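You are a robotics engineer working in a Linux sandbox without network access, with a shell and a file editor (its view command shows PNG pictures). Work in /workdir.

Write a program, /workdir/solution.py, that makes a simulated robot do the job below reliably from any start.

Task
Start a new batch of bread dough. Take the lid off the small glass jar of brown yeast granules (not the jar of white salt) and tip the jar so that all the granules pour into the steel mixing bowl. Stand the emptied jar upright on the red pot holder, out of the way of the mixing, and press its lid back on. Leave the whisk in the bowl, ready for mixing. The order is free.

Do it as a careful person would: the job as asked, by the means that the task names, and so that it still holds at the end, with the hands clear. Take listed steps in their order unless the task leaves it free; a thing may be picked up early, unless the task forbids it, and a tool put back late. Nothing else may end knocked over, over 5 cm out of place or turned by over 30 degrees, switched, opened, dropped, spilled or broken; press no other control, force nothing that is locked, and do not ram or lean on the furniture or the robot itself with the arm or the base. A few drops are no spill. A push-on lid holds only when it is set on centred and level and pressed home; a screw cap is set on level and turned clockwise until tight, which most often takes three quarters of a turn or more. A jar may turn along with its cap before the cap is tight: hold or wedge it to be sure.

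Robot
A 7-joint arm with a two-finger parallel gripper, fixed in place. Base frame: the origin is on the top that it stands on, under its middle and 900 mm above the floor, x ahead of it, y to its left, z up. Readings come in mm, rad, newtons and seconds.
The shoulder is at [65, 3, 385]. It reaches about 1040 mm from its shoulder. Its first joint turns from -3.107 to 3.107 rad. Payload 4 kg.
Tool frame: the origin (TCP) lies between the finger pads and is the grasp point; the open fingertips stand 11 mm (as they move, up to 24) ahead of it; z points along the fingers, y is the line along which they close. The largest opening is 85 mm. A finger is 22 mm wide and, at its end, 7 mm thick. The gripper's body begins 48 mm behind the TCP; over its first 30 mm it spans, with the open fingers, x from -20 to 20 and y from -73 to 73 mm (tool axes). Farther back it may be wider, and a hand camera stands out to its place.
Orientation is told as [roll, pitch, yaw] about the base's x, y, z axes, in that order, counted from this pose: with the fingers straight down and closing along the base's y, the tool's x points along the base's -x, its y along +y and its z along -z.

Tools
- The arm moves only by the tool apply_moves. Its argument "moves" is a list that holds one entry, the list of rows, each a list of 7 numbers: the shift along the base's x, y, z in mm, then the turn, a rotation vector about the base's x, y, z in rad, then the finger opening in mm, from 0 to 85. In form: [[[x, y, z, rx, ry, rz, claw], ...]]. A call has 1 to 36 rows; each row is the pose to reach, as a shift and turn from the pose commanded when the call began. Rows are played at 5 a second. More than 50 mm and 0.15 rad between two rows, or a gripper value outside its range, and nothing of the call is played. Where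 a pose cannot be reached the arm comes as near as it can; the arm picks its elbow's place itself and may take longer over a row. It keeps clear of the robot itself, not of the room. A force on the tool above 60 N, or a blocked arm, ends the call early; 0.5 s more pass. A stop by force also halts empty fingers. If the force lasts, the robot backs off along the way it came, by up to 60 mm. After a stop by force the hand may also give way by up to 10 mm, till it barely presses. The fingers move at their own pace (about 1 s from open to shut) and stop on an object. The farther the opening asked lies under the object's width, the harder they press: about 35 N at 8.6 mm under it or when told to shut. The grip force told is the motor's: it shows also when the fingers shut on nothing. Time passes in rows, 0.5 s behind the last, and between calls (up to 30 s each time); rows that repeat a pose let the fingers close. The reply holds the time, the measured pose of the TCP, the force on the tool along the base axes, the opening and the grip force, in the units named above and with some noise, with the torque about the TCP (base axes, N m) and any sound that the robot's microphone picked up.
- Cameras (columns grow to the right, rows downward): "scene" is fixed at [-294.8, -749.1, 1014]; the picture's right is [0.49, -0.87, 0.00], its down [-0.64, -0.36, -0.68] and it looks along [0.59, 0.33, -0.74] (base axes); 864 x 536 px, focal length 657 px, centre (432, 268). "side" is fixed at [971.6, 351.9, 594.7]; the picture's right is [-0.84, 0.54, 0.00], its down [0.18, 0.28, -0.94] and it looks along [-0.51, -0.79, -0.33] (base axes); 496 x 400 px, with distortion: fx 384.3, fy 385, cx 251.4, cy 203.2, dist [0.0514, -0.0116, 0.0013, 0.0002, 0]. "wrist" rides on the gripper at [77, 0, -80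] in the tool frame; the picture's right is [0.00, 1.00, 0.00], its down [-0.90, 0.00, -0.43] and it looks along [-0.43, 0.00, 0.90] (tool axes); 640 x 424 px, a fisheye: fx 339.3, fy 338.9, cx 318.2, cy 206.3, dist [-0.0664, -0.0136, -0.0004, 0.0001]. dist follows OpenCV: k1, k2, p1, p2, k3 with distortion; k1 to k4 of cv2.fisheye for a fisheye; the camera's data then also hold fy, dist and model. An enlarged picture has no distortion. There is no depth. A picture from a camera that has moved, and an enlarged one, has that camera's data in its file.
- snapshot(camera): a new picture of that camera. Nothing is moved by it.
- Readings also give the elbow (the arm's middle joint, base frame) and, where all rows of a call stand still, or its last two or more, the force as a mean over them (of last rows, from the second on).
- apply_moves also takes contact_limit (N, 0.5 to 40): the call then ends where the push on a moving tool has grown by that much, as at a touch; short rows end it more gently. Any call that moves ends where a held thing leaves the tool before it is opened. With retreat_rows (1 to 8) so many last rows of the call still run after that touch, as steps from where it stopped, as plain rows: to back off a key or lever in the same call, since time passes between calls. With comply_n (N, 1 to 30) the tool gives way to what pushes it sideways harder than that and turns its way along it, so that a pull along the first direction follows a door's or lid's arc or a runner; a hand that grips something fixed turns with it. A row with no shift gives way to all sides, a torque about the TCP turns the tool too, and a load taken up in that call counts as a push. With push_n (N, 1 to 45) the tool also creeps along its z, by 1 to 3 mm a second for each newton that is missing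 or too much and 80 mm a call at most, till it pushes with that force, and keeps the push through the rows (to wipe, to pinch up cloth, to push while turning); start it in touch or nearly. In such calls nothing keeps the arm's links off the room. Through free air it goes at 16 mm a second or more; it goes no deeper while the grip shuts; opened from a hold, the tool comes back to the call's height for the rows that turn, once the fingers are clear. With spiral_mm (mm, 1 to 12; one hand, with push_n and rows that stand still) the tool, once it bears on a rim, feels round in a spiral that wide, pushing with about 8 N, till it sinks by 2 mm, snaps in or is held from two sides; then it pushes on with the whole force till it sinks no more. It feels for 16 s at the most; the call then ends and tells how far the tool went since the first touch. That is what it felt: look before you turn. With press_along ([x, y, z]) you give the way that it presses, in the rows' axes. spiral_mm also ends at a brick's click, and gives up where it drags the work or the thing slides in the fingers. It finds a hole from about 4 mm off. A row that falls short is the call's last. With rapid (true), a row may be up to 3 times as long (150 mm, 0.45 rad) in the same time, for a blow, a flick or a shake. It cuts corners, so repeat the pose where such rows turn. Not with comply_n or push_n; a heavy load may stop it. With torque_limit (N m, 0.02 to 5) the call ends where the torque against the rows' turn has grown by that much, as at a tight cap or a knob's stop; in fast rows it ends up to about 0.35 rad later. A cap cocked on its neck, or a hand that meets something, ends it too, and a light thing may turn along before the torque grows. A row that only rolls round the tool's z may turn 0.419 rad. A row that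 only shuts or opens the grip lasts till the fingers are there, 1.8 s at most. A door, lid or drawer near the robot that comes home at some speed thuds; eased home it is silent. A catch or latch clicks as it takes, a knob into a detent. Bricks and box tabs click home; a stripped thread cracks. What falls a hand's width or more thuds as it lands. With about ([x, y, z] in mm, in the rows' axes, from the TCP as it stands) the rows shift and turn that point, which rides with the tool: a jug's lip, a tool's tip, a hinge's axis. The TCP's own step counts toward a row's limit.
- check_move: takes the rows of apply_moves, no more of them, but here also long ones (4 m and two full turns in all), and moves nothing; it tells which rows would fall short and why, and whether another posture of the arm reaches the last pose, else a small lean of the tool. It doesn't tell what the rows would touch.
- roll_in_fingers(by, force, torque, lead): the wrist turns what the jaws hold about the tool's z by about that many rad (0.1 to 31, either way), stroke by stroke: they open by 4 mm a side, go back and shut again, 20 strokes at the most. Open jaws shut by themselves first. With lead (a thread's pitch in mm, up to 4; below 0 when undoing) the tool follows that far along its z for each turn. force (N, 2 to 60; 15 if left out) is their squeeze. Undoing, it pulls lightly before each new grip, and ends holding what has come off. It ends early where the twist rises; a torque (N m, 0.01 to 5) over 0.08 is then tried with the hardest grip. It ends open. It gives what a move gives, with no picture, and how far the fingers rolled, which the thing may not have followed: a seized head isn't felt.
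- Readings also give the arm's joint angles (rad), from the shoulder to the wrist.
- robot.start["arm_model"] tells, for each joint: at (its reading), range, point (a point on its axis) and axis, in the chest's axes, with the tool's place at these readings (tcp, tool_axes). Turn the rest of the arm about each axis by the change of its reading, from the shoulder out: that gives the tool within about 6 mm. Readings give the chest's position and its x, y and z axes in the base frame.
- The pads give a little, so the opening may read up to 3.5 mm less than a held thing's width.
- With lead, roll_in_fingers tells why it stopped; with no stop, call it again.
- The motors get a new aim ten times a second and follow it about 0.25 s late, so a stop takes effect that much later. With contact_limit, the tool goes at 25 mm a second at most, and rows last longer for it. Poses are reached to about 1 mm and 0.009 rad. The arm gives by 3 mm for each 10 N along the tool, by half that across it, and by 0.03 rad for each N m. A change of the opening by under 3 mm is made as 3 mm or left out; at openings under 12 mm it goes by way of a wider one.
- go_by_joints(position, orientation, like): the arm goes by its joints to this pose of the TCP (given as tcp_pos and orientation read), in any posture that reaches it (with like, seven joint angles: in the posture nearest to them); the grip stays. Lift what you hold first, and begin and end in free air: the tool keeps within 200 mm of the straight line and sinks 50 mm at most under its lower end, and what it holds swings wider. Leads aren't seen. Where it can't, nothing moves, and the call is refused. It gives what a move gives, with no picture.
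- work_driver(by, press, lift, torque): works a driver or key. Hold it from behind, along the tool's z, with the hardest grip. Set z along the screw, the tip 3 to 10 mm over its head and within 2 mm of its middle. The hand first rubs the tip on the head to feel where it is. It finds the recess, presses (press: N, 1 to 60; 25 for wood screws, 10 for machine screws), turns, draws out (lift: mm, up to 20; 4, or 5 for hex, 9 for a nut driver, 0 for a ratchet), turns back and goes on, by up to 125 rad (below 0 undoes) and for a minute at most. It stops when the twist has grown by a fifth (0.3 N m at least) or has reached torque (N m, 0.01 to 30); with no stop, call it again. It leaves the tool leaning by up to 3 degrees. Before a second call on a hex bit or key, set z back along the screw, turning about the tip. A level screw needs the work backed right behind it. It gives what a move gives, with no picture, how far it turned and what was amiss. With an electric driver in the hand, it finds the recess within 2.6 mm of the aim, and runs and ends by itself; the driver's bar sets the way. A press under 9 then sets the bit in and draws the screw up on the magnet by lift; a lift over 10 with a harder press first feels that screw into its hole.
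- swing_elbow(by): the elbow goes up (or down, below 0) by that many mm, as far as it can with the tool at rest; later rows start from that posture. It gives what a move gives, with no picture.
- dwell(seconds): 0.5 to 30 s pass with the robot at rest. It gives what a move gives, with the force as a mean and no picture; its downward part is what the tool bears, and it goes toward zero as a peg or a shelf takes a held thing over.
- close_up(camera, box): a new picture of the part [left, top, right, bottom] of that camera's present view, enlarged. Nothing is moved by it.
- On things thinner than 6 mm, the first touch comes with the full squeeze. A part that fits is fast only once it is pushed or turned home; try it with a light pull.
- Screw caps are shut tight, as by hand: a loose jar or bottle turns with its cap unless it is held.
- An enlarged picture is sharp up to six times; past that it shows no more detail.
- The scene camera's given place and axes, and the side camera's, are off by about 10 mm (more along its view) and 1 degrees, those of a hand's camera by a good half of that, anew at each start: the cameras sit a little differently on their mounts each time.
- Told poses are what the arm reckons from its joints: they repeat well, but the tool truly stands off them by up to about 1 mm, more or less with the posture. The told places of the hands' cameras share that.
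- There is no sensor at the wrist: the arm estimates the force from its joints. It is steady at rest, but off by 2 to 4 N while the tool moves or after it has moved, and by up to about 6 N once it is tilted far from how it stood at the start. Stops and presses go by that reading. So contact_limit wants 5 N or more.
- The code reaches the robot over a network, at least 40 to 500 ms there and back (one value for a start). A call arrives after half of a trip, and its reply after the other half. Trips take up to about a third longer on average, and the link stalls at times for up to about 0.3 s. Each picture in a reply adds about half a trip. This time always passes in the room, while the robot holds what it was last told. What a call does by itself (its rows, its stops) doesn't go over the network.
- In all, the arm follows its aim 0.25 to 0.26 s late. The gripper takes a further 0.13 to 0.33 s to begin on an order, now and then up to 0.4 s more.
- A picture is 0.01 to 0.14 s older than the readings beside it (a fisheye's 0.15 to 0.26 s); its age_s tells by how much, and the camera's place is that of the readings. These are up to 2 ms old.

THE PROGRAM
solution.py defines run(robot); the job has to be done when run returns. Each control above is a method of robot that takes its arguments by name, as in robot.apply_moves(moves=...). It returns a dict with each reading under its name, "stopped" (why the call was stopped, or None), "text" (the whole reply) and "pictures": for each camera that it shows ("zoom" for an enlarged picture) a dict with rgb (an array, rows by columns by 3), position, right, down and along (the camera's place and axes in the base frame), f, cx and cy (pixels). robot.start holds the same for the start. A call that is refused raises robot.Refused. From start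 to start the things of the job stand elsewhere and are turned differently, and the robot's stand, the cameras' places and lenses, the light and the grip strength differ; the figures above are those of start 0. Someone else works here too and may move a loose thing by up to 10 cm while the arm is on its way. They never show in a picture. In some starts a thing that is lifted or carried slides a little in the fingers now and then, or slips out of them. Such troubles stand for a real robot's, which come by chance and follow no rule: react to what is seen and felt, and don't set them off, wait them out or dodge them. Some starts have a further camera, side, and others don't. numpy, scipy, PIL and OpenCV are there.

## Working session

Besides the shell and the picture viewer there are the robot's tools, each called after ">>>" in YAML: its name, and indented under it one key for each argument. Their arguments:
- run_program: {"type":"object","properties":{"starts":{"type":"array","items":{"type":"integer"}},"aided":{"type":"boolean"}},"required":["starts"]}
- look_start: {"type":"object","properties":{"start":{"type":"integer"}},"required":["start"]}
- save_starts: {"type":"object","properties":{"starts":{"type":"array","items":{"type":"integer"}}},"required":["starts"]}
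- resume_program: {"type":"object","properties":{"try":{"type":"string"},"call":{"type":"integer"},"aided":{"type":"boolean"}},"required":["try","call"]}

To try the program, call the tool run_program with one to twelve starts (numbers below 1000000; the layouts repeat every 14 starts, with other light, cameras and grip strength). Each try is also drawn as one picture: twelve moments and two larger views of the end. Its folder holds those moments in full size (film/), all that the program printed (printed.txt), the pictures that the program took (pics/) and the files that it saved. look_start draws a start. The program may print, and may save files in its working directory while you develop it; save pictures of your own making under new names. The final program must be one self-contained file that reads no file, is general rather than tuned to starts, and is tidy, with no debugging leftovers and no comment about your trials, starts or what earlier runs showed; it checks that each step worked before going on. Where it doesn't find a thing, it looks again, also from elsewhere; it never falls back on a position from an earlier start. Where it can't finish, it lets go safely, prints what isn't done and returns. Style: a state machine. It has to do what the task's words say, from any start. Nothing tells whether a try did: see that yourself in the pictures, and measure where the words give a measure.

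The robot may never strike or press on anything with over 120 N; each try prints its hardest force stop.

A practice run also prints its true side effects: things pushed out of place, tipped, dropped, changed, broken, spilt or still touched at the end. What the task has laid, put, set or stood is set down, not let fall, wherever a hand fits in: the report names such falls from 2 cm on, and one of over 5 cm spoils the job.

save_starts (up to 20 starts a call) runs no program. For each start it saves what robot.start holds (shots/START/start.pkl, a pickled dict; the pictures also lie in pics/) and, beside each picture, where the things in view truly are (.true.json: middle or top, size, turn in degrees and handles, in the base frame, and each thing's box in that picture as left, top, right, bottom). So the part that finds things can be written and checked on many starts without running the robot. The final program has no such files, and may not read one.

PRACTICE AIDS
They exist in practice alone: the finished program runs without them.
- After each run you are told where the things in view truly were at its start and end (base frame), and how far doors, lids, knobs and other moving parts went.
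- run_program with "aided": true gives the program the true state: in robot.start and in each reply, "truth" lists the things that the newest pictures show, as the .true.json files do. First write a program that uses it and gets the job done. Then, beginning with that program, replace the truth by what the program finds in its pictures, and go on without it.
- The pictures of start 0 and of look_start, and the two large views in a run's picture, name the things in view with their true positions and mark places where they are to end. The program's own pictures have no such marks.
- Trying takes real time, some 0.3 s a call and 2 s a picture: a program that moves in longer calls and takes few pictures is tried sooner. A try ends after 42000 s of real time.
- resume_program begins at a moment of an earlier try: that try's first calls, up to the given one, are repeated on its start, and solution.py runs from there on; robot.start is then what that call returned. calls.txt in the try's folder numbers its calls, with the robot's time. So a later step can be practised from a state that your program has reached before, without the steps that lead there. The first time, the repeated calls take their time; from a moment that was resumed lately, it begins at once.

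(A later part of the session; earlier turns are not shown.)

```bash
cd /workdir; cat dev/parts/2_vision.py
```

```text
# ---------------------------------------------------------------- pictures

@dataclass
class Sighting:
    place: np.ndarray
    azimuth: float = 0.0


def best_sighting(found):
    """Of pairs of a score and a sighting."""
    return max(found, key=lambda pair: pair[0])[1] if found else None


class View:
    """A picture and its camera. A hand camera's mount error (shift, turn in the tool frame) is taken out."""

    def __init__(self, picture, hand=None, mount=np.zeros(6)):
        self.picture, self.hand = picture, hand  # hand: TCP, tool axes and opening
        self.doubt = 0.0 if mount.any() else 32.0  # how far off the camera's told place may be along its view
        tool = hand[1] if hand else np.eye(3)
        self.origin = np.array(picture["position"], float) + tool @ mount[:3]
        self.axes = turn(tool @ mount[3:]) @ np.column_stack([picture[k] for k in ("right", "down", "along")])

    def pixels(self, points):
        picture = self.picture
        x, y, z = np.moveaxis((points - self.origin) @ self.axes, -1, 0)
        if picture.get("model") == "fisheye":
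            off_axis = np.hypot(x, y) + 1e-9
            theta = np.minimum(np.arctan2(off_axis, z), 1.4)
            scale = theta * np.polyval([*picture["dist"][::-1], 1], theta**2) / off_axis
        else:
            scale = 1 / np.maximum(z, 1e-3)
        return picture["cx"] + picture["f"] * x * scale, picture["cy"] + picture.get("fy", picture["f"]) * y * scale

    def hidden(self, points):
        """Where the hand is in the way."""
        tcp, tool, opening = self.hand
        origin, rays = (self.origin - tcp) @ tool, (points - self.origin) @ tool
        hidden, margin = False, 3 + self.doubt / 4
        for x, tip in [(x, tip_ahead(opening) + margin) for x in (-13, -4, 4, 13)] + [(22, -30)]:
            share = (x - origin[0]) / np.minimum(rays[..., 0], -1e-6)
            y, z = np.abs(origin[1] + share * rays[..., 1]), origin[2] + share * rays[..., 2]
            inner = np.interp(z, [-52, -48, -30], [-1, opening / 2 - 15 - margin, opening / 2 - margin])
            outer = opening / 2 + margin + np.interp(z, [-45, -25, -10], [39, 27, 11])
            hidden |= (share < 1) & (z < tip) & (y > inner) & (y < outer)
        return hidden

    def sample(self, points):
        """Colours at an array of points, and where the picture shows them."""
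        rgb = np.asarray(self.picture["rgb"])
        u, v = (np.clip(c, -10, 5000).astype(np.float32) for c in self.pixels(points))
        seen = (u > 1) & (v > 1) & (u < rgb.shape[1] - 2) & (v < rgb.shape[0] - 2)
        if self.picture.get("model") == "fisheye":
            seen &= np.hypot(u - self.picture["cx"], v - self.picture["cy"]) < 0.93 * self.picture["f"]
        if self.hand:
            seen &= ~self.hidden(points)
        return cv2.remap(rgb.astype(np.float32), u, v, cv2.INTER_LINEAR, borderMode=cv2.BORDER_REPLICATE), seen

    def grain(self, point):
        """The size of a pixel at a point."""
        return np.linalg.norm(point - self.origin) / self.picture["f"]

    def box(self, point, half):
        """The part of the picture round a point, for a close-up."""
        u, v = self.pixels(point)
        size = half / self.grain(point)
        rows, columns = np.shape(self.picture["rgb"])[:2]
        return [int(max(u - size, 0)), int(max(v - size, 0)), int(min(u + size, columns)), int(min(v + size, rows))]


def grid(centre, half, mm, axes=np.eye(3)):
    """Points of a square on a plane (the first two axes), as rows by columns by 3."""
    steps = mm * np.arange(-round(half / mm), round(half / mm) + 1)
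    return centre + steps[None, :, None] * axes[:, 0] + steps[:, None, None] * axes[:, 1]


def blur(image, sigma):
    if np.iscomplexobj(image):
        return blur(image.real, sigma) + 1j * blur(image.imag, sigma)
    return cv2.GaussianBlur(image, (0, 0), sigma)


def tint(image):
    """Red against green and green against blue, as logarithms, so that brightness drops out."""
    logs = np.log(image + 6)
    return np.stack([logs[..., 0] - logs[..., 1], logs[..., 1] - logs[..., 2]], -1)


def slopes(image):
    """The gradient of the logarithm as x + iy. Its square is the same for dark-to-light and light-to-dark."""
    logs = blur(np.log(image + 10), 0.8)
    return cv2.Sobel(logs, -1, 1, 0, scale=0.125) + 1j * cv2.Sobel(logs, -1, 0, 1, scale=0.125)


def all_edges(image, seen):
    """Squared normals of a picture's edges. A clear edge has length 1, whatever its contrast."""
    slope = slopes(image)
    energy = (np.abs(slope)**2).sum(-1)
    return (slope**2).sum(-1) / (energy + 0.008**2 + 3 * np.median(energy[seen]))


def streaks(image, seen):
    """The same for thin lines alone: where the brightness goes up and down, not just up."""
    slope = slopes(image.mean(-1))
    energy = (blur(np.abs(slope), 2.0) - np.abs(blur(slope, 2.0)))**2
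    direction = blur(slope**2, 1.2) / (blur(np.abs(slope)**2, 1.2) + 1e-9)
    return direction * energy / (energy + 0.002**2 + 4 * np.median(energy[seen]))


class Patch:
    """A level square of the scene as a view shows it. Edges are found at full sharpness and averaged over cells of mm."""

    def __init__(self, view, centre, half, mm, find_edges=all_edges):
        self.mm, self.points = mm, grid(centre, half, mm)
        size, pool = len(self.points), max(1, round(mm / max(view.grain(centre), 1.0)))
        steps = mm * ((np.arange(size * pool) + 0.5) / pool - size / 2)
        image, seen = view.sample(centre + np.stack(np.broadcast_arrays(steps, steps[:, None], 0.0), -1))
        seen = cv2.erode(np.float32(seen), np.ones((5, 5)))
        edges = seen * (find_edges(image, seen > 0) if seen.any() else 0j)
        self.image, self.seen, real, imaginary = (cv2.resize(np.float32(a), (size, size), interpolation=cv2.INTER_AREA)
                                                  for a in (image, seen, edges.real, edges.imag))
        self.edges = real + 1j * imaginary

    def read(self, field, spots):
        """A field's values at rows of spots (x + iy)."""
        cells = np.complex64((spots - complex(*self.points[0, 0, :2])) / self.mm)
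        return cv2.remap(field, cells.real.copy(), cells.imag.copy(), cv2.INTER_LINEAR)

    def along(self, spots, normals):
        """For each row of spots: how well the edges there have these normals, their strength, and the share that shows."""
        real, imaginary, seen = np.moveaxis(self.read(np.dstack([self.edges.real, self.edges.imag, self.seen]), spots), -1, 0)
        return ((real - 1j * imaginary) * normals**2).real.mean(-1), np.hypot(real, imaginary).mean(-1), seen.mean(-1)

    def match(self, field, spots, values, least):
        """How well a field agrees with values at spots (x + iy), at each place. The least share of them must show."""
        half = int(np.abs(spots).max() / self.mm) + 3
        kernel = np.zeros((2 * half + 1, 2 * half + 1), complex)
        np.add.at(kernel, tuple(np.rint(np.array([spots.imag, spots.real]) / self.mm).astype(int) + half), values)
        kernel /= np.abs(kernel).sum()
        real, imaginary, shown = (cv2.filter2D(np.float32(a), -1, blur(np.float32(k), 0.5), borderType=cv2.BORDER_CONSTANT)
                                  for a, k in ((field.real, kernel.real), (field.imag, kernel.imag), (self.seen, np.abs(kernel))))
        return (real + imaginary) / np.sqrt(np.maximum(shown, least)) * (shown > least)

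    def rings(self, *radii, least=0.4):
        normals = np.exp(1j * np.linspace(0, 2 * np.pi, 720, endpoint=False))
        return self.match(self.edges, np.outer(radii, normals).ravel(), np.tile(normals**2, len(radii)), least)

    def within(self, reach):
        return apart(self.points, self.points[len(self.points) // 2, len(self.points) // 2]) <= reach

    def peaks(self, score, reach, floor, count=4):
        """The best places (with their scores) within reach of the middle."""
        top = (score == cv2.dilate(score, np.ones((9, 9)))) & (score > floor) & self.within(reach)
        return sorted(zip(self.points[top], score[top]), key=lambda peak: -peak[1])[:count]


def fit_rim(view, centre, radius, spread, depth=0.0):
    """Fits a level circle to the outline of a disc so deep. Returns its centre and the share of the outline that fits."""
    normals = heading(np.linspace(0, 2 * np.pi, 120, endpoint=False))
    for span in (spread, 0.6 * spread, 0.4 * spread):
        step = min(max(view.grain(centre) / 2, 0.2), span / 6)
        offsets = step * np.arange(-round(span / step) - 3, round(span / step) + 4)
        rim = centre + radius * normals
        rim[:, 2] -= depth * (((view.origin - rim) * normals).sum(-1) > 0)
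        image, seen = view.sample(rim[:, None] + offsets[:, None] * normals[:, None])
        slope = np.gradient(cv2.GaussianBlur(np.log(image + 10), (0, 0), 1.2, sigmaY=0.7), axis=1)[:, 3:-3]
        strength = np.linalg.norm(slope - 0.6 * slope.mean(-1, keepdims=True), axis=-1)
        weights = (strength / (strength.max(1, keepdims=True) + 1e-9))**6
        edge, seen = weights @ offsets[3:-3] / (weights.sum(1) + 1e-9), seen.all(1)
        if seen.sum() < 30:
            return centre, 0.0
        rays = rim - view.origin
        effect = np.c_[normals[:, :2], -(rays * normals).sum(-1) / rays[:, 2]][seen]
        tolerance = max(0.5, 0.5 * view.grain(centre))
        fit = least_squares(lambda x: np.r_[effect @ x - edge[seen], 0.02 * x], np.zeros(3), loss="cauchy", f_scale=tolerance)
        centre = centre + fit.x
    return centre, np.mean(np.abs(fit.fun[:-3]) < 1.5 * tolerance)


def colour_in(view, centre, half):
    """The tint of a small level square, and the unevenness of its brightness."""
    image, seen = view.sample(grid(centre, half, half / 10))
    if seen.sum() < 50:
        return np.zeros(2), 0.0
    return np.median(tint(image[seen]), 0), np.log(image[seen].mean(-1) + 6).std()


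def plain_wood(view, centre):
    """Whether a lid-sized disc is even in colour, and yellower than what lies round it. A glass is not."""
    ring = heading(np.linspace(0, 2 * np.pi, 60))[:, None]
    image, seen = view.sample(centre + ring * np.array([18, 23, 28, 42, 45, 48])[:, None])
    if seen.all(1).sum() < 10:
        return False
    inner, outer = image[seen.all(1), :3].mean(1), image[seen.all(1), 3:].mean(1)
    (red, yellow), uneven = colour_in(view, centre, 20)
    return np.median((inner - outer) @ [0, 1, -1] / (inner[:, 1] + 1)) > 0.1 and uneven < 0.3 and abs(red) < 0.9 * yellow


def lids(view, centre, reach):
    """The centres of the plain wooden discs at about the height of the centre, the clearest first."""
    step, found = 0.055 * (view.origin[2] - centre[2]), []
    for rise in step * np.arange(-(view.doubt // step), view.doubt // step + 1):
        patch = Patch(view, centre + rise * UP, reach + 45, np.clip(view.grain(centre), 1.2, 2.2))
        for place, score in patch.peaks(patch.rings(LID_RADIUS - 0.8, LID_RADIUS + 0.8), reach + abs(rise), 0.25, 5):
            top, share = fit_rim(view, place, LID_RADIUS, 4 + view.grain(place), LID_FLANGE)
            DEBUG.append((score,top,share))
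            if share > 0.58 and abs(top[2] - centre[2]) < 6 + step + view.doubt and plain_wood(view, top):
                found.append((share + score, top))
    return [top for _, top in sorted(found, key=lambda lid: -lid[0])]


def find_lid(view, centre, reach):
    return next((Sighting(top) for top in lids(view, centre, reach)), None)


def find_closed_jar(view, centre, reach):
    """A lid at a jar's height. Where the view shows the jar's side, what is in it must be brown."""
    for top in lids(view, centre, reach):
        toward = at(view.origin - top, 0)
        slanting = np.linalg.norm(toward) > 0.4 * (view.origin[2] - top[2])
        side = top - (CLOSED_HEIGHT - 14) * UP + 18 * toward / np.linalg.norm(toward)
        DEBUG.append((colour_in(view, side, 8)[0].sum()/colour_in(view, top, 20)[0].sum(),top,slanting))
        if not slanting or colour_in(view, side, 8)[0].sum() > 0.55 * colour_in(view, top, 20)[0].sum():
            return Sighting(top)
    return None


def roundness(patch, centre):
    """How well edges run all round a jar's rim. Four separate sides, as of a lying jar, count against it."""
    normals = np.exp(1j * np.linspace(0, 2 * np.pi, 192, endpoint=False)).reshape(16, 12)
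    arcs = np.max([patch.along(complex(*centre[:2]) + radius * normals, normals)[0] for radius in range(30, 37)], 0)
    DEBUG.append((arcs.mean() - abs(np.fft.fft(arcs)[4]) / 8,centre))
    return arcs.mean() - abs(np.fft.fft(arcs)[4]) / 8


def find_open_jar(view, centre, reach):
    """The faint rings of a glass's rim and foot, one above the other. In a slanting view they are fainter still."""
    mm = np.clip(view.grain(centre), 0.75, 2.0)
    rim, foot = (Patch(view, centre - drop * UP, reach + 45, mm) for drop in (0, JAR_HEIGHT - 5))
    score = 0.6 * rim.rings(JAR_RADIUS - JAR_WALL, JAR_RADIUS) + 0.4 * foot.rings(JAR_RADIUS - JAR_WALL, JAR_RADIUS)
    least_score, least_roundness = (0.3, 0.48) if view.axes[2, 2] < -0.9 else (0.22, 0.28)
    return next((Sighting(place) for place, _ in rim.peaks(score, reach, least_score)
                 if roundness(rim, place) > least_roundness and not plain_wood(view, place)), None)


def find_lying_jar(view, centre, reach):
    """Two straight sides with no like edges beside or beyond them, a bulging foot, and brown specks near that."""
    patch = Patch(view, centre, reach + 65, 1.5)
    brown = np.clip(tint(blur(patch.image, 2))[..., 1] / 0.12 - 1, -1, 1)
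    specks = brown * (blur(np.abs(patch.edges), 2) - np.abs(blur(patch.edges, 2)))
    t = np.linspace(0, 1, 40)
    lines = [(-32, 34, 32, 3), (-32, 34, 35, 3), (-32, 34, 44, -1), (-62, -48, 33.5, -1), (48, 62, 33.5, -1)]
    parts = [(x0 + (x1 - x0) * t + 1j * y, np.full(40, -weight)) for x0, x1, y, weight in lines]
    parts += [(x - 6 * np.cos(0.9 * t) + 34j * np.sin(0.9 * t), np.exp(-0.4j * t)) for x in (-36, -33.5)]
    spots, values = (np.append(half, np.conj(half)) for half in np.hstack(parts))
    heap = grid(np.array([-18.0, 0, 0]), 14, 1.5).reshape(-1, 3) @ [1, 1j, 0]
    found = []
    for azimuth in np.radians(np.arange(0, 360, 6)):
        spin = np.exp(1j * azimuth)
        score = (3.7 * patch.match(patch.edges, spots * spin, values * spin**2, 0.5)
                 + 2 * patch.match(specks, heap * spin, np.ones(len(heap)), 0.5))
        found += [(height, Sighting(place, azimuth)) for place, height in patch.peaks(score, reach, 1.7, 1)]
    return best_sighting(found)


def granules_left(view, rim):
    """Tan specks on the floor of a jar that stands on red."""
    floor = grid(rim - (JAR_HEIGHT - 7) * UP, JAR_RADIUS, 0.25)
    image, inside = view.sample(floor)[0], apart(floor, rim) < JAR_RADIUS - JAR_WALL
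    red, yellow = np.moveaxis(tint(blur(image, 1.5)), -1, 0)
    usual = colour_in(view, at(rim, PAD_HEIGHT), 60)[0]
    DEBUG.append((np.sum(inside & (red < 0.6 * usual[0]) & (yellow > usual[1] + 0.15)) * 0.25**2,usual))
    return np.sum(inside & (red < 0.6 * usual[0]) & (yellow > usual[1] + 0.15)) * 0.25**2 > 2.0


DEBUG=[]
def redness(image):
    return tint(image) @ np.float32([1, -1])


def find_pad(view, centre, reach):
    """A red square with round corners."""
    patch = Patch(view, centre, reach + 150, 3.0 if reach < 200 else 6.0)
    red = patch.seen * np.clip(8 * (redness(patch.image) - 0.3), -1, 1)
    x, y, _ = grid(np.zeros(3), 125, 1.5).reshape(-1, 3).T
    outside = np.hypot(*np.maximum(np.abs([x, y]) - PAD_SIDE / 2 + 28, 0)) - 28
    spots, values = (x + 1j * y)[outside < 22], -np.sign(outside[outside < 22])
    found = [(score, Sighting(place, azimuth)) for azimuth in np.radians(np.arange(0, 90, 5))
             for place, score in patch.peaks(patch.match(red, spots * np.exp(1j * azimuth), values, 0.35), reach, 0.5, 1)]
    return best_sighting(found)


def find_bowl(view, centre, reach):
    """The two edges of a wide rim, round something grey and shiny."""
    patch = Patch(view, centre, reach + 150, 2.0 if reach < 200 else 4.0)
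    for place, score in patch.peaks(patch.rings(121, 123, 130, 132, least=0.27), reach, 0.35):
        tone, uneven = colour_in(view, place, 85)
        DEBUG.append((score,place,tone*100,uneven))
        if np.abs(tone).max() < 0.25 and uneven > 0.15:
            return Sighting(place)
    return None


def strip(x0, x1, y0, y1):
    """Spots (x + iy) that fill a box, and the normals of streaks along x."""
    spots = (np.linspace(x0, x1, 10)[:, None] + 1j * np.linspace(y0, y1, 4)).ravel()
    return spots, np.full(len(spots), 1j)


def whisk_parts():
    """Spots (x + iy, from the middle of the handle, the head toward x) and edge normals of the whisk's parts and surroundings."""
    def wires(x0, x1, shares, beside=0.0):
        x = np.linspace(x0, x1, 10)
        outline = [np.interp(x + dx, [60, 100, 140, 175, 200, 218, 228, 233], [3, 11, 21.5, 27, 26, 20, 11, 0]) for dx in (0, -2, 2)]
        normals = np.exp(1j * np.arctan2(4 * np.sign(shares)[:, None], -np.outer(np.abs(shares), outline[2] - outline[1])))
        return (x + 1j * np.outer(shares, outline[0]) + beside * normals).ravel(), normals.ravel()

    return [strip(-52, 58, -8, 8), wires(65, 130, [-0.8, -0.3, 0.3, 0.8]), wires(130, 215, [0.5, 0.75, 0.95]),
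            wires(130, 215, [-0.5, -0.75, -0.95]), wires(215, 232, [-0.95, 0.95], -2),
            strip(-52, 90, 17, 29), strip(-52, 90, -29, -17), wires(110, 215, [1.0], 11), wires(110, 215, [-1.0], 11),
            strip(-90, -66, -8, 8), strip(243, 265, -12, 12)]


def whisk_scores(patch, handles, azimuths):
    """Each part of the whisk must have its streaks, the surroundings must not, and the handle must be grey.

    Less is asked of a whisk whose head is hidden. Returns the scores and what is asked of them.
    """
    spin, parts = np.exp(1j * azimuths)[:, None], whisk_parts()
    fit, strength, shown = np.swapaxes([patch.along(handles[:, None] + spots * spin, normals * spin) for spots, normals in parts], 0, 1)
    weakest = (fit + 0.4 * (1 - shown))[:4].min(0)
    colour = np.linalg.norm(patch.read(tint(patch.image), handles[:, None] + parts[0][0] * spin).mean(1), axis=-1)
    scores = ([1.0, 0.6, 0.5, 0.5, 0.25] @ fit[:5] - [0.25, 0.25, 0.2, 0.2, 0.15, 0.15] @ (fit + strength)[5:]
              + 0.8 * weakest - 3 * np.maximum(colour - 0.15, 0))
    return scores, 0.8 + 0.4 * shown[2:4].mean(0)


def handle_offset(view, handle, azimuth):
    """How far to the left of a guess the handle lies: across it the brightness bends sharply, beside it it does not."""
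    image, _ = view.sample(grid(at(handle, HANDLE_HEIGHT), 40, 0.5, turn(azimuth * UP)))
    profile = blur(np.log(image.mean(-1) + 10), 1.5).mean(1)
    bends = np.sqrt(np.abs(np.gradient(np.gradient(profile))))
    shifts = np.arange(-16, 17)
    return 0.5 * shifts[np.argmax([bends @ np.clip(27 - np.abs(np.arange(-80, 81) - shift), 0, 6) for shift in shifts])]


def whisk_candidates(view, centre, reach, bowl):
    """Any bundle of streaks outside the bowl may be the handle. Returns the patch, handles (x + iy) and azimuths."""
    patch = Patch(view, centre, reach + 180, 2.0 if reach < 200 else 3.0, streaks)
    at_rim = patch.points + (view.origin - patch.points) * (BOWL_HEIGHT - centre[2]) / (view.origin[2] - centre[2])
    patch.edges[apart(at_rim, bowl) < BOWL_RADIUS + 14] = 0
    bundles = blur(patch.edges, 9 / patch.mm)
    workable = (polar(patch.points)[0] > 250) & (polar(patch.points)[0] < 960)
    likely = np.flatnonzero((np.abs(bundles) > 0.1) & patch.within(reach + WHISK_MIDDLE) & workable)
    likely = likely[::len(likely) // 6000 + 1]
    handles = np.tile(patch.points.reshape(-1, 3)[likely] @ [1, 1j, 0], 2)
    azimuths = np.add.outer([0, np.pi], np.angle(-bundles.flat[likely]) / 2).ravel()
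    near = np.abs(handles + WHISK_MIDDLE * np.exp(1j * azimuths) - complex(*centre[:2])) < reach
    return patch, handles[near], azimuths[near]


def guess_whisk(view, centre, reach, bowl):
    """The likeliest places of the whisk in a view from afar. A line between two colours is less likely."""
    patch, handles, azimuths = whisk_candidates(view, centre, reach, bowl)
    if len(handles) == 0:
        return
    spin = np.exp(1j * azimuths)
    left, right = (patch.read(tint(patch.image), handles[:, None] + strip(-52, 90, 17 * side, 29 * side)[0] * spin[:, None])
                   for side in (1, -1))
    scores = whisk_scores(patch, handles, azimuths)[0] - np.linalg.norm((left - right).mean(1), axis=-1)
    middles = handles + WHISK_MIDDLE * spin
    for _ in range(4):
        best = middles[scores.argmax()]
        yield np.array([best.real, best.imag, centre[2]])
        scores[np.abs(middles - best) < 110] = -np.inf


def find_whisk(view, centre, reach, bowl):
    """The best candidates are shifted and turned until they fit best."""
    patch, handles, azimuths = whisk_candidates(view, centre, reach, bowl)
    if len(handles) == 0:
        return None
    forward, left, spin = np.array(list(product((-1, 0, 1), repeat=3))).T
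    for keep, step in ((200, 6.0), (60, 4.0), (30, 2.5), (10, 1.5), (10, 0.8)):
        best = np.argsort(-whisk_scores(patch, handles, azimuths)[0])[:keep, None]
        handles = (handles[best] + step * (2 * forward + 1j * left) * np.exp(1j * azimuths[best])).ravel()
        azimuths = (azimuths[best] + step / 100 * spin).ravel()
    scores, asked = whisk_scores(patch, handles, azimuths)
    best = scores.argmax()
    DEBUG.append((scores[best],asked[best]))
    if scores[best] < asked[best]:
        return None
    handle, azimuth = at([handles[best].real, handles[best].imag], centre[2]), azimuths[best]
    offset = handle_offset(view, handle, azimuth)
    handle, azimuth = handle + offset * heading(azimuth + np.pi / 2), azimuth - offset / HEAD_AT
    return Sighting(handle + WHISK_MIDDLE * heading(azimuth), azimuth)


def whisk_in_bowl(view, rim):
    """Whether a handle with two straight edges leads from the bowl's rim to a bundle of wires in it."""
    outlines, wires = (Patch(view, rim + 5 * UP, 160, 2.0, find_edges) for find_edges in (all_edges, streaks))
    place, skew = (np.radians(a).reshape(-1, 1) for a in np.meshgrid(np.arange(0, 360, 1.0), np.arange(-36, 37, 3)))
    spin, crossing = np.exp(1j * (place + skew)), complex(*rim[:2]) + BOWL_RADIUS * np.exp(1j * place)
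    parts = [(outlines, strip(-50, -8, 5, 11)), (outlines, strip(-50, -8, -11, -5)), (wires, strip(-125, -70, -6, 6))]
    fits = [patch.along(crossing + spots * spin, normals * spin)[0] for patch, (spots, normals) in parts]
    DEBUG.append((np.min(fits, 0).max(),))
    return np.min(fits, 0).max() > 0.3


class FreeWood:
    """Where the counter is bare wood, like that round a given place, and no known thing lies."""
    MM, HALF = 4.0, 440.0

    def __init__(self, view, place, posts):
        self.points = grid(at(place, 0), self.HALF, self.MM)
        image, seen = view.sample(self.points)
        colour = tint(blur(image, 1.0))
        distance = apart(self.points, place)
        usual = np.median(colour[seen & (distance > 45) & (distance < 85)], 0)
        wood = seen & (np.linalg.norm(colour - usual, axis=-1) < 0.5 * np.linalg.norm(usual))
        wood = cv2.medianBlur(wood.astype(np.uint8), 5)
        for centre, radius, _ in posts:
            wood[apart(self.points, centre) < radius] = 0
        wood[[0, -1]] = wood[:, [0, -1]] = 0
        self.clear = self.MM * cv2.distanceTransform(wood, cv2.DIST_L2, 5)

    def room(self, places):
        """How far the places are from anything that is not bare wood."""
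        cell = np.clip(np.rint((places - self.points[0, 0])[:, :2] / self.MM).astype(int), 0, len(self.clear) - 1)
        return self.clear[cell[:, 1], cell[:, 0]]

    def spots(self, room):
        return self.points[::3, ::3][self.clear[::3, ::3] > room]


def fit_mount(measures, lid):
    """The wrist camera's mount error and the misfit (mm), from several sightings of one lid."""
    def misfit(x):
        errors = [x[:3] / 30, x[3:6] / 0.035]
        for view, place in measures:
            true = View(view.picture, view.hand, x[:6])
            errors.append((true.origin + true.axes @ view.axes.T @ (place - view.origin) - [*x[6:], lid[2]]) * [1, 1, 0.3])
        return np.concatenate(errors)

    fit = least_squares(misfit, np.r_[np.zeros(6), lid[:2]], x_scale=[1, 1, 1, 0.005, 0.005, 0.005, 1, 1])
    return fit.x[:6], np.abs(fit.fun[6:]).max()
```

```bash
cd /workdir; cat dev/parts/3_planning.py
```

```text
# ---------------------------------------------------------------- planning

def best_of(plans, complaint):
    """The plan (merit, ...) with the highest merit, without that."""
    plans = [plan for plan in plans if np.isfinite(plan[0])]
    if not plans:
        raise Trouble(complaint)
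    return max(plans, key=lambda plan: plan[0])[1:]


def viewpoint(target, height, tilt, azimuth):
    """A reachable pose, near the wanted tilt and azimuth, whose wrist camera looks at a target from so far above."""
    radial = polar(target)[1]
    changes = sorted(product(np.arange(0, 0.8, 0.1), np.arange(-2.4, 2.5, 0.3)), key=lambda c: 4 * c[0] + abs(c[1]))
    for steeper, swing in changes:
        R = hand_axes(azimuth + swing, tilt + steeper)
        p = target + height * (UP - np.tan(tilt + steeper - LOOK_DOWN) * heading(azimuth + swing)) - R @ CAMERA
        if reach_margin(p, R, 0.3) > 20 and abs(wrap(azimuth + swing - radial)) < 2.3:
            return p, R
    raise Trouble("no viewpoint is within reach")


def shift_to_see(view, bowl):
    """A short level shift of the hand that brings the bowl's rim into its camera's view."""
    p, R, _ = view.hand
    shifts = grid(np.zeros(3), 180, 20).reshape(-1, 3)
    shown = view.sample(bowl + BOWL_RADIUS * heading(np.linspace(0, 2 * np.pi, 36)) - shifts[:, None])[1].mean(1)
    allowed = (reach_margin(p + shifts, R) > 10) | ~shifts.any(1)
    return shifts[np.argmax(np.minimum(shown, 0.75) - apart(shifts, np.zeros(2)) / 1000 + allowed)]


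def plan_upright(point, tilt, obstacles, near=None):
    """The best azimuth for taking or leaving a round thing with the TCP at a point, and its merit."""
    radial = polar(point)[1]
    azimuths = radial + np.radians(np.arange(-130, 131, 10))
    R = np.array([hand_axes(a, tilt) for a in azimuths])
    p = np.tile(point, (len(R), 1))
    reach = np.minimum(reach_margin(p, R, 0.3), reach_margin(p + 110 * UP, R, 0.3))
    gap = np.min([obstacles.gap(p + rise * UP, R, hand_spheres(OPEN)) for rise in (0, 35, 70)], 0)
    merit = np.minimum(reach, 80) / 4 + np.minimum(gap, 30) - 8 * np.abs(azimuths - radial)
    if near is not None:
        merit -= 3 * np.abs(wrap(near - radial) - (azimuths - radial))
    merit[(reach < 5) | (gap < 4)] = -np.inf
    best = merit.argmax()
    return azimuths[best], merit[best]


def upright_hand(point, tilt, obstacles, near=None):
    """The azimuth and the tool axes for that."""
    azimuth, merit = plan_upright(point, tilt, obstacles, near)
    if not np.isfinite(merit):
        raise Trouble("the hand does not fit or reach there")
    return azimuth, hand_axes(azimuth, tilt)


def plan_righting(jar, mouth, free, obstacles):
    """Poses that take a lying jar, raise its mouth and stand it on free wood, and whether they do all that.

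    Where the hand cannot lean over the mouth, they only lay the jar down turned, so that it can next time.
    """
    spots = free.spots(40)
    spots = spots[(polar(spots)[0] > 380) & (polar(spots)[0] < 700) & (apart(spots, obstacles.bowl) > 200)]
    spots = spots[np.argsort(-free.room(spots))[:120:15]]
    grips = np.array([turn([lean, 0, 0]) @ hand_axes(0, tilt, roll)
                      for tilt, lean, roll in product((-0.52, -0.35, -0.2, 0, 0.3), (0, -0.3, 0.3), (0, np.pi))])
    plans = []
    for spot, spin in product(spots, np.radians(np.arange(-180, 181, 20))):
        off_radial = abs(wrap(mouth + spin - polar(spot)[1]))
        stands = off_radial < 1.2
        if not stands and not (1.7 < off_radial < 2.4 and abs(spin) > 0.5):
            continue
        end = [spin, np.pi / 2 * stands]
        marks = np.array([[*jar, 0, 0], [*jar + 55 * UP, 0, 0.15], [*at(spot, 110), spin, 0.15 + 0.3 * stands],
                          [*at(spot, 110), *end], [*at(spot, JAR_HEIGHT / 2 if stands else JAR_RADIUS), *end]])
        steps = np.vstack([marks[:1]] + [np.linspace(a, b, 2 + int(np.max(np.abs(b - a) / [20, 20, 15, 0.1, 0.07])))[1:]
                                         for a, b in zip(marks, marks[1:])])
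        axes = Rotation.from_euler("ZY", np.c_[mouth + steps[:, 3], -steps[:, 4]]).as_matrix()
        p, R = steps[:, :3] + axes @ [14, 0, 3], axes @ grips[:, None]
        reach, gap = reach_margin(p, R, 0.3).min(1), obstacles.gap(p, R, hand_spheres(OPEN)).min(1)
        merit = (np.minimum(reach, 40) / 4 + np.minimum(gap, 20) + min(free.room(spot[None])[0], 70) / 2
                 - 20 * np.abs(grips[:, 1, 2]) - 3 * abs(spin) + 100 * stands)
        plans += [(merit[i], list(zip(p, R[i])), stands) for i in np.flatnonzero((reach > 5) & (gap > 4))]
    for _, poses, stands in sorted(plans, key=lambda plan: -plan[0])[:400]:
        if best_posture(poses[::4])[1] < MAX_TWIST:
            return poses, stands
    raise Trouble("there is no way to stand the jar up")


def plan_parking(free, jar, tilt, obstacles, near):
    """A free spot for the lid, and the hand's azimuth there."""
    spots = free.spots(LID_RADIUS + 8)
    spots = spots[(apart(spots, jar) > 100) & (polar(spots)[0] > 300) & (polar(spots)[0] < 760)]
    liking = np.minimum(free.room(spots), 65) + np.minimum(apart(spots, jar), 140) / 2 - apart(spots, jar) / 8
    plans = []
    for i in np.argsort(-liking)[:120:3]:
        azimuth, merit = plan_upright(at(spots[i], 33), tilt, obstacles, near)
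        plans.append((merit + liking[i], spots[i], azimuth))
    return best_of(plans, "there is no free spot for the lid")


def plan_standing(pad, obstacles, near):
    """A spot for the jar, as near the pot holder's middle as the hand and the lid allow, and the hand's azimuth."""
    plans = []
    for offset, side in [(0, 0)] + list(product((12, 24, 44), np.arange(0, 6.2, np.pi / 4))):
        spot = at(pad + offset * heading(polar(pad)[1] + side), PAD_HEIGHT)
        if all(apart(spot, place) > radius + JAR_RADIUS + 4 for place, radius, _ in obstacles.posts):
            azimuth, merit = plan_upright(spot + 40 * UP, SIDE_GRIP, obstacles, near)
            plans.append((merit + plan_upright(spot + 98 * UP, LOOK_DOWN, obstacles)[1] - offset / 2, spot, azimuth))
    return best_of(plans, "the jar cannot be stood on the pot holder")


def plan_pour(bowl, foot, axes):
    """Poses that roll the jar (its foot and axes given in the tool frame) mouth down, low over the bowl."""
    distance, azimuth = polar(bowl)
    load = np.interp(distance, [1000, 1045], [0.3, 0.185])  # a far bowl takes up the shoulder's reserve
    across = -np.cross(UP, heading(azimuth))
    ring = LID_RADIUS * heading(np.linspace(0, 2 * np.pi, 24, endpoint=False))
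    mouth = foot + (ring + JAR_HEIGHT * UP) @ axes.T
    jar = np.vstack([mouth, foot + ring @ axes.T, foot + (ring - JAR_SLIDE * UP) @ axes.T])
    spheres = np.vstack([hand_spheres(70), np.c_[jar, np.zeros(len(jar))]])
    heights, beyond = np.arange(330.0, 60.0, -2.0), np.arange(15.0, -150.0, -1.0)
    rolls, poses, lows = np.radians(np.arange(0, 166, 3)), [], []
    for roll in rolls:
        R = hand_axes(azimuth + 0.15, np.interp(roll, [0, 1.0], [SIDE_GRIP, np.radians(80)]), roll)
        rim = mouth @ R.T
        weights = np.exp((rim @ across) / 40 - (rim[:, 2] - rim[:, 2].min()) / 4)
        lip = weights @ rim / weights.sum()
        places = at(bowl - 20 * across - lip, 190) + beyond[:, None] * heading(azimuth)
        reached = reach_margin(places, R, load) > 0
        if not reached.any() or (roll > 1 and beyond[reached.argmax()] < -88):
            raise Trouble("the bowl is out of reach")
        p = at(places[reached.argmax()], 0)
        blocked = Obstacles(bowl).gap(p + heights[:, None] * UP, R, spheres) < 16
        poses.append((p, R))
        lows.append(max(heights[blocked.argmax() - 1] if blocked.any() else 0, 110 - lip[2]))
    lows = np.where(rolls < 0.7, np.max(lows), lows)
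    return [(at(p, np.max(lows - 80 * np.abs(rolls - roll))), R) for roll, (p, R) in zip(rolls, poses)]


@dataclass
class Whisk:
    """A whisk that lies on the counter: the middle of its handle and the azimuth of its head."""
    handle: np.ndarray
    azimuth: float

    @property
    def axes(self):
        return turn(self.azimuth * UP) @ turn([0, -WHISK_RISE, 0])

    def point(self, along):
        return at(self.handle, HANDLE_HEIGHT) + along * self.axes[:, 0]

    def posts(self):
        return [(self.point(s), 14 if s < 110 else 30, 28 if s < 110 else 56) for s in range(-60, 220, 30)]


@dataclass
class WhiskGrip:
    """A pose that takes the whisk, and where the whisk (handle, axes) then is in the tool frame."""
    p: np.ndarray
    R: np.ndarray
    handle: np.ndarray
    axes: np.ndarray
    merit: float

    def pose_for(self, handle, axes):
        R = axes @ self.axes.T
        return handle - R @ self.handle, R

    def way_to(self, p, R):
        """The posture in which to take the whisk so as to bring it to a pose, and the wrist's twist on the way."""
        height = max(p[2] + WHISK_LIFT, TRAVEL_HEIGHT)
        over = arc(lifted(self.p, self.R, height), self.R, lifted(p, R, height), R, 90.0, 0.2)
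        return best_posture([(self.p, self.R), *over, (p, R)])


def whisk_grips(whisk, obstacles, blocked):
    """The grips on the handle that the arm can reach, the best first. They keep well away from blocked ones."""
    grips = []
    for along in (-35, -5, 28, 46) if blocked else (-35, -5, 28):
        for tilt in np.radians(np.arange(-45, 46, 9)):
            leaned = []
            for lean in np.radians([0, 8, -8, 14, -14, 20, -20]):
                both = [turn(lean * heading(whisk.azimuth)) @ hand_axes(whisk.azimuth, tilt, roll) for roll in (0, np.pi)]
                R = min(both, key=lambda S: abs(best_posture([(whisk.point(along), S)])[0][6]))
                depth = (tip_drop(R, WHISK_OPENING - 4) + 2 - whisk.point(along)[2]) / -R[2, 2]
                p = whisk.point(along) - max(depth, 8) * R[:, 2]
                reach = min(reach_margin(p, R), reach_margin(p + 70 * UP, R))
                gap = min(obstacles.gap(p + rise * UP, R, hand_spheres(opening))
                          for rise, opening in ((0, WHISK_OPENING), (40, OPEN), (75, OPEN)))
                if depth < 20 and reach > 6 and gap > 8:
                    merit = min(reach, 25) / 2 + min(gap, 20) / 2 - 8 * abs(tilt) - 30 * abs(lean) - max(depth - 16, 0)
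                    leaned.append(WhiskGrip(p, R, R.T @ (whisk.point(0) - p), R.T @ whisk.axes, merit))
            grips += sorted(leaned, key=lambda grip: -grip.merit)[:1]
    away = [min([60] + [apart(grip.p, old.p) + 10 * np.linalg.norm(turn_between(grip.R, old.R)) for old in blocked])
            for grip in grips]
    return sorted((grip for grip, mm in zip(grips, away) if mm >= 0.7 * max(away)), key=lambda grip: -grip.merit)


def plan_whisk_in_bowl(grip, obstacles):
    """The best way to lay the held whisk head down in the bowl, its handle on the rim.

    Returns (merit, grip, TCP, tool axes), or None if the hand does not fit or reach.
    """
    climb, azimuth, roll = (np.radians(a).ravel() for a in np.meshgrid([28, 40, 52], range(0, 360, 10), range(-80, 81, 10)))
    out, height = 80 * np.sin(climb), BOWL_SPHERE_HEIGHT - 80 * np.cos(climb)
    slope = np.arctan2(BOWL_HEIGHT + 15 - height, BOWL_RADIUS - 1 + out)
    axes = Rotation.from_euler("ZYX", np.c_[azimuth, slope, roll]).as_matrix()
    handle = at(obstacles.bowl, 0) + out[:, None] * heading(azimuth) + height[:, None] * UP - HEAD_AT * axes[:, :, 0]
    p, R = grip.pose_for(handle, axes)
    reach = np.minimum(reach_margin(p, R), reach_margin(p + 110 * UP, R))
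    keep = np.flatnonzero((reach > 8) & (R[:, 2, 0] > -0.35))
    if len(keep) == 0:
        return None
    gap = np.min([obstacles.gap(p[keep] + rise * UP - back * R[keep, :, 2], R[keep], hand_spheres(WHISK_OPENING))
                  for rise, back in ((0, 0), (30, 0), (60, 0), (10, 40))], 0)
    merit = np.minimum(reach[keep], 30) / 2 + np.minimum(gap, 20) - 5 * np.abs(roll[keep]) - 16 * climb[keep]
    for i in [i for i in np.argsort(-merit) if gap[i] > 10][:12]:
        k = keep[i]
        twist = grip.way_to(p[k], R[k])[1]
        if twist < MAX_TWIST:
            return merit[i] + grip.merit - 8 * max(twist - 1.8, 0), grip, p[k], R[k]
    return None


def plan_whisk_nearer(grips, whisk, free, obstacles):
    """Ways (merit, grip, TCP, tool axes) to lay the whisk on free wood, near enough for an upright grip."""
    spots = free.spots(25)
    spots = spots[(polar(spots)[0] > 380) & (polar(spots)[0] < 720)]
    plans = []
    for grip, spin in product(grips if len(spots) else [], np.radians(np.arange(-140, 141, 10))):
        azimuths = polar(spots)[1] + whisk.azimuth - polar(whisk.handle)[1] + spin
        room = np.min([free.room(spots + along * heading(azimuths)) - (14 if along < 110 else HEAD_RADIUS)
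                       for along in range(-60, 200, 32)], 0)
        R = Rotation.from_rotvec((azimuths - whisk.azimuth)[:, None] * UP).as_matrix()
        p, R = spots + R @ (grip.p - at(whisk.handle, 0)), R @ grip.R
        reach = np.min([reach_margin(p, R), reach_margin(p + 110 * UP, R), 700 - polar(spots - 35 * heading(azimuths))[0]], 0)
        merit = np.minimum(room, 30) + np.minimum(reach, 40) / 4 - 4 * abs(spin) + grip.merit / 2
        merit[(room < 4) | (reach < 8) | (apart(spots, obstacles.bowl) < 215)] = -np.inf
        gaps = {i: obstacles.gap(p[i], R[i], hand_spheres(OPEN)) for i in np.argsort(-merit)[:3] if np.isfinite(merit[i])}
        plans += [(merit[i] + min(gap, 30) / 2, grip, p[i], R[i]) for i, gap in gaps.items() if gap > 10]
    plans = sorted(plans, key=lambda plan: -plan[0])[:40]
    return [plan for plan in plans if plan[1].way_to(*plan[2:])[1] < MAX_TWIST]
```

```bash
cd /workdir; sed -n 1,330p dev/parts/4_job.py
```

```text
# ---------------------------------------------------------------- the arm

@dataclass(eq=False)
class Thing:
    name: str
    find: object  # find(view, centre, reach) gives a Sighting or None
    top: float  # the height at which it is seen
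    distance: float  # of the camera for a close look
    width: float = 0.0  # between the fingers
    faint: bool = False  # it cannot be made out from afar
    place: np.ndarray = None
    azimuth: float = 0.0


class Arm:
    """Moves in absolute poses, and what the hand feels and hears."""

    def __init__(self, robot):
        self.robot, self.reply = robot, robot.start
        self.grip = OPEN
        self.held = self.taken_at = None
        self.sounds = ""

    @property
    def p(self):
        return np.array(self.reply["tcp_pos"], float)

    @property
    def R(self):
        return Rotation.from_euler("xyz", self.reply["orientation"]).as_matrix() @ ZERO_POSE

    @property
    def azimuth(self):
        return np.arctan2(self.R[0, 1], -self.R[1, 1])

    def note(self, reply):
        self.reply = reply
        self.sounds += " ".join(part for part in reply["text"].splitlines() if part.startswith("heard"))
        if self.held and (reply["opening"] < self.held.width - 9 or "left the tool" in (reply["stopped"] or "")):
            lost, self.held = self.held, None
            lost.place = self.p
            raise Trouble(f"the {lost.name} has left the fingers")

    def play(self, poses, hold=0, may_touch=False, **options):
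        """Follows poses. A stop is trouble unless a touch is expected."""
        for first in range(0, len(poses), 22):
            rows = [[*(p - self.p), *turn_between(self.R, R), self.grip] for p, R in poses[first:first + 22]]
            rows += rows[-1:] * (hold if first + 22 >= len(poses) else 0)
            self.note(self.robot.apply_moves(moves=[np.array(rows).tolist()], **options))
            if self.reply["stopped"] and may_touch:
                return
            if self.reply["stopped"]:
                raise Trouble(f"the arm was stopped: {self.reply['stopped']}")

    def straight(self, p, R=None, step=35.0, **options):
        self.play(line(self.p, self.R, p, self.R if R is None else R, step, 0.11), **options)

    def lower(self, p, R, limit):
        """Goes slowly to a pose, but no further than a touch. Returns how far above the pose it ends."""
        self.straight(p, R, step=4.0, hold=1, may_touch=True, contact_limit=limit)
        return self.p[2] - p[2]

    def rise(self, z=TRAVEL_HEIGHT):
        if self.p[2] < z - 5:
            self.straight(lifted(self.p, self.R, min(z, self.p[2] + 70)), step=20.0)
        if self.p[2] < z - 5:
            self.straight(lifted(self.p, self.R, z))

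    def go(self, p, R, over=TRAVEL_HEIGHT, like=None):
        """Goes to a pose in free air: directly if that is a short hop, else over all that is on the counter.

        An empty hand travels by the joints, which brings the arm into a known posture (like, if given).
        """
        turns_far = not self.held and np.linalg.norm(turn_between(self.R, R)) > 0.4
        if like is not None or turns_far or apart(p, self.p) > 150 or min(p[2], self.p[2]) < over - 85:
            self.rise(over)
            top = lifted(p, R, over)
            if self.held or not self.jump(top, R, best_posture([(top, R)])[0] if like is None else like):
                self.play(arc(self.p, self.R, top, R, 30.0, 0.1))
        self.play(arc(self.p, self.R, p, R, 30.0, 0.1), hold=2)
        if np.linalg.norm(p - self.p) > 15:
            raise Trouble("the arm fell short of its aim")

    def come_over(self, p, R, later=()):
        """Goes to a pose above a grip, in the posture that suits that and the later poses."""
        self.go(p, R, like=best_posture([(p, R), *later])[0])

    def jump(self, p, R, like):
        orientation = Rotation.from_matrix(R @ ZERO_POSE.T).as_euler("xyz").tolist()
        try:
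            self.note(self.robot.go_by_joints(position=p.tolist(), orientation=orientation, like=like.tolist()))
        except self.robot.Refused:
            return False
        return True

    def fingers(self, opening):
        self.grip, self.held = opening, None
        self.play([(self.p, self.R)], hold=2)

    def take(self, thing):
        self.fingers(SHUT)
        if abs(self.reply["opening"] - thing.width) > 5:
            raise Trouble(f"the fingers shut to {self.reply['opening']:.0f} mm, not to {thing.width:.0f}")
        self.held, self.taken_at = thing, (self.p, self.R)

    def let_go(self):
        """Opens, and draws the fingers clear without brushing what they held."""
        self.fingers(OPEN if self.reply["opening"] > 30 else WHISK_OPENING)
        self.straight(self.p + 45 * UP - 20 * self.R[:, 2], step=12.0)

    def put_back(self):
        p, R = self.taken_at
        if apart(p, self.p) > 10:
            self.go(lifted(p, R, p[2] + 70), R)
        self.straight(p + (JAR_SLIDE + 6) * UP, R, step=25.0)
        self.lower(p - 4 * UP, R, 6)
        self.let_go()


# ---------------------------------------------------------------- the job

class Job:
    TRIES = 8
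    # After trouble in a state: where to go on if the hand is empty, and where if the state is given up.
    # With its thing still in the hand, a state is tried again.
    AFTER_TROUBLE = {
        "survey": ("survey", "finish"),
        "calibrate": ("calibrate", "open_jar"),
        "open_jar": ("inspect_jar", "pick_whisk"),
        "park_lid": ("inspect_jar", "pick_whisk"),
        "inspect_jar": ("inspect_jar", "pick_whisk"),
        "seek_jar": ("seek_jar", "pick_whisk"),
        "right_jar": ("seek_jar", "pick_whisk"),
        "grip_jar": ("seek_jar", "pick_whisk"),
        "pour": ("seek_jar", "pick_whisk"),
        "stand_jar": ("seek_jar", "pick_whisk"),
        "check_jar": ("seek_jar", "pick_whisk"),
        "fetch_lid": ("fetch_lid", "pick_whisk"),
        "set_lid": ("inspect_lid", "pick_whisk"),
        "inspect_lid": ("inspect_lid", "pick_whisk"),
        "press_lid": ("inspect_lid", "pick_whisk"),
        "pick_whisk": ("pick_whisk", "finish"),
        "lay_whisk_nearer": ("pick_whisk", "finish"),
        "place_whisk": ("check_whisk", "finish"),
        "check_whisk": ("pick_whisk", "finish"),
    }
    GOALS = {
        "poured": "the yeast is not all in the bowl",
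        "stood": "the jar does not stand on the pot holder",
        "closed": "the lid is not pressed back on",
        "whisk": "the whisk is not in the bowl",
    }
    # Length (mm) and added tilt of the quick lift that frees the lid, for one try after another.
    FLICKS = ((100, 0.0), (112, 0.12), (92, -0.1), (125, 0.2))

    def __init__(self, robot):
        self.robot, self.arm = robot, Arm(robot)
        self.state = "survey"
        self.mount = np.zeros(6)
        self.azimuth = 0.0  # in which the work lies
        self.closed_jar = Thing("yeast jar", find_closed_jar, CLOSED_HEIGHT, 200)
        self.jar = Thing("open jar", find_open_jar, JAR_HEIGHT, 210, 2 * JAR_RADIUS, faint=True)
        self.lying_jar = Thing("lying jar", find_lying_jar, JAR_RADIUS, 220, faint=True)
        self.lid = Thing("lid", find_lid, LID_HEIGHT, 240, 2 * LID_RADIUS)
        self.bowl = Thing("bowl", find_bowl, BOWL_HEIGHT, 290)
        self.pad = Thing("pot holder", find_pad, PAD_HEIGHT, 340)
        self.whisk = Thing("whisk", lambda *where: find_whisk(*where, self.bowl.place), HANDLE_HEIGHT + 4, 330, 2 * HANDLE_RADIUS)
        self.free = self.jar_in_hand = self.lid_in_hand = self.whisk_goal = None
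        self.flicks, self.blocked_grips = 0, []
        self.done = set()
        self.visits, self.failures, self.doubts = Counter(), Counter(), Counter()

    def run(self):
        while self.state != "finish":
            self.visits[self.state] += 1
            try:
                if self.visits[self.state] > 2 * self.TRIES:
                    raise Trouble("it does not get any further")
                self.state = getattr(self, self.state)()
            except (Trouble, self.robot.Refused) as trouble:
                print(f"{self.state}: {trouble}")
                self.state = self.recover()
        self.get_clear(put_back=True, height=330)
        undone = [text for goal, text in self.GOALS.items() if goal not in self.done]
        print("Not done: " + "; ".join(undone) + "." if undone else "The job is done.")

    def recover(self):
        self.failures[self.state] += 1
        again, instead = self.AFTER_TROUBLE[self.state]
        give_up = self.failures[self.state] >= self.TRIES
        self.get_clear(put_back=give_up or self.state in ("open_jar", "right_jar", "lay_whisk_nearer", "place_whisk"))
        if self.arm.held:
            return "finish" if give_up else self.state
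        return instead if give_up else again

    def get_clear(self, put_back, height=TRAVEL_HEIGHT):
        """Brings the hand up into free air, and open unless it is to keep what it holds."""
        arm = self.arm
        for _ in range(2):
            try:
                if arm.held and put_back:
                    arm.put_back()
                elif not arm.held and arm.grip == SHUT:
                    arm.let_go()
                arm.rise(height)
                if not arm.held and arm.grip != OPEN:
                    arm.fingers(OPEN)
                return
            except (Trouble, self.robot.Refused) as trouble:
                print(f"on the way back: {trouble}")

    # ------------------------------------------------------------ looking

    def scene_view(self):
        return View(self.robot.snapshot(camera="scene")["pictures"]["scene"])

    def wrist_view(self):
        hand = self.arm.p, self.arm.R, self.arm.reply["opening"]
        return View(self.robot.snapshot(camera="wrist")["pictures"]["wrist"], hand, self.mount)

    def enlarged(self, view, point, half=55):
        zoom = self.robot.close_up(camera="wrist" if view.hand else "scene", box=view.box(point, half))["pictures"]["zoom"]
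        return View(zoom, view.hand, self.mount) if view.hand else View(zoom)

    def look(self, target, distance, tilt=LOOK_DOWN, azimuth=None, swing=0.0, ahead=0.0):
        """A wrist picture of a target, which shows so far ahead of the middle, clear of what is held."""
        p, R = viewpoint(target, distance, tilt, swing + (polar(target)[1] if azimuth is None else azimuth))
        self.arm.go(p - ahead * np.cross(UP, R[:, 1]), R)
        return self.wrist_view()

    def overview(self, tilt=LOOK_DOWN, offset=0.0):
        return self.look(at(SHOULDER + 660 * heading(self.azimuth + offset), 0), 600, tilt)

    def wide_views(self, tilt=LOOK_DOWN):
        yield self.overview(tilt)
        yield self.scene_view()
        for offset in (-0.45, 0.45, -1.1, 1.1):
            yield self.overview(tilt, offset)

    def seen_at(self, thing):
        """The point of a thing that its finder tells."""
        on_pad = thing is not self.pad and self.on_pad(thing.place, 0)
        return at(thing.place, thing.top + (PAD_HEIGHT if on_pad else 0.0))

    def on_pad(self, place, margin):
        if self.pad.place is None:
            return False
        return np.abs((place - self.pad.place) @ turn(self.pad.azimuth * UP))[:2].max() < PAD_SIDE / 2 - margin

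    def search(self, thing, view):
        """Looks for a thing anywhere in a wide view. The whisk is too fine for that, so its likely places are enlarged."""
        centre = at(SHOULDER + 450 * heading(self.azimuth), thing.top)
        if thing is not self.whisk:
            return self.spot(thing, view, centre, 750.0)
        return any(self.spot(thing, self.enlarged(view, place, 200), place, 80.0)
                   for place in guess_whisk(view, centre, 750.0, self.bowl.place))

    def spot(self, thing, view, centre, reach=130.0):
        """Looks for a thing round a centre, and notes where it is."""
        found = thing.find(view, centre, reach)
        if not found or (thing is not self.bowl and self.out_of_reach(found.place)):
            return False
        thing.place, thing.azimuth = found.place, found.azimuth
        return True

    def out_of_reach(self, place):
        in_bowl = self.bowl.place is not None and apart(place, self.bowl.place) < 0.9 * BOWL_RADIUS
        return in_bowl or polar(place)[0] > 900

    def locate(self, thing, tilt=LOOK_DOWN, azimuth=None, ahead=0.0):
        """Finds a thing from close by: where it last was, else by way of wide views. Returns the close view."""
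        wide = () if thing.faint else self.wide_views(tilt)
        misses = 0
        for _ in range(12):
            if thing.place is not None and misses < 2:
                aim = self.seen_at(thing)
                view = self.look(aim, thing.distance + 70 * misses, tilt, azimuth, 0.5 * misses, ahead)
                if not self.spot(thing, view, aim):
                    misses += 1
                elif apart(thing.place, aim) < 0.08 * thing.distance and aim[2] == self.seen_at(thing)[2]:
                    return view
            elif any(self.search(thing, view) for view in wide):
                misses = 0
            else:
                break
        raise Trouble(f"the {thing.name} is not to be seen")

    def last_look(self, thing, tolerance, must_show=True):
        """Just before the hand comes down: is the thing still where it was seen? After each doubt it is less strict."""
        aim, doubts = self.seen_at(thing), self.doubts[thing]
        found = thing.find(self.wrist_view(), aim, 45.0 if must_show else 130.0)
        if not found and must_show and doubts < 3:
            self.doubts[thing] += 1
            raise Trouble(f"the {thing.name} is not under the hand")
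        if found:
            along, across, _ = (found.place - aim) @ turn(thing.azimuth * UP)
            if thing is self.whisk:
                along, across = along / 6, across - WHISK_MIDDLE * np.sin(found.azimuth - thing.azimuth)
            if np.hypot(along, across) > tolerance * (1 + doubts / 3):
                self.doubts[thing] += 1
                thing.place, thing.azimuth = found.place, found.azimuth
                raise Trouble(f"the {thing.name} is {apart(found.place, aim):.0f} mm from where it was seen")

    def obstacles(self, *things):
        posts = []
        for thing in things:
            if thing is self.whisk and thing.place is not None:
                posts += self.lying_whisk().posts()
            elif thing.place is not None:
                posts.append((thing.place, LID_RADIUS + 2, self.seen_at(thing)[2] + (LID_FLANGE if thing is self.jar else 0)))
        return Obstacles(self.bowl.place, tuple(posts))

    def lying_whisk(self):
        return Whisk(self.whisk.place - WHISK_MIDDLE * heading(self.whisk.azimuth), self.whisk.azimuth)

    def map_counter(self, *things):
        """From high up: where the large things lie, and where the wood is free of them and of the given ones."""
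        view = self.overview()
        for thing in (self.bowl, self.pad):
            self.spot(thing, view, self.seen_at(thing))
        if self.whisk.place is None:
            self.search(self.whisk, view)
        posts = self.obstacles(*things).posts + ((self.bowl.place, BOWL_RADIUS, 0), (self.pad.place, PAD_SIDE / 2, 0))
        self.free = FreeWood(view, self.closed_jar.place, posts)

    # ------------------------------------------------------------ states: getting to know the scene

    def survey(self):
```

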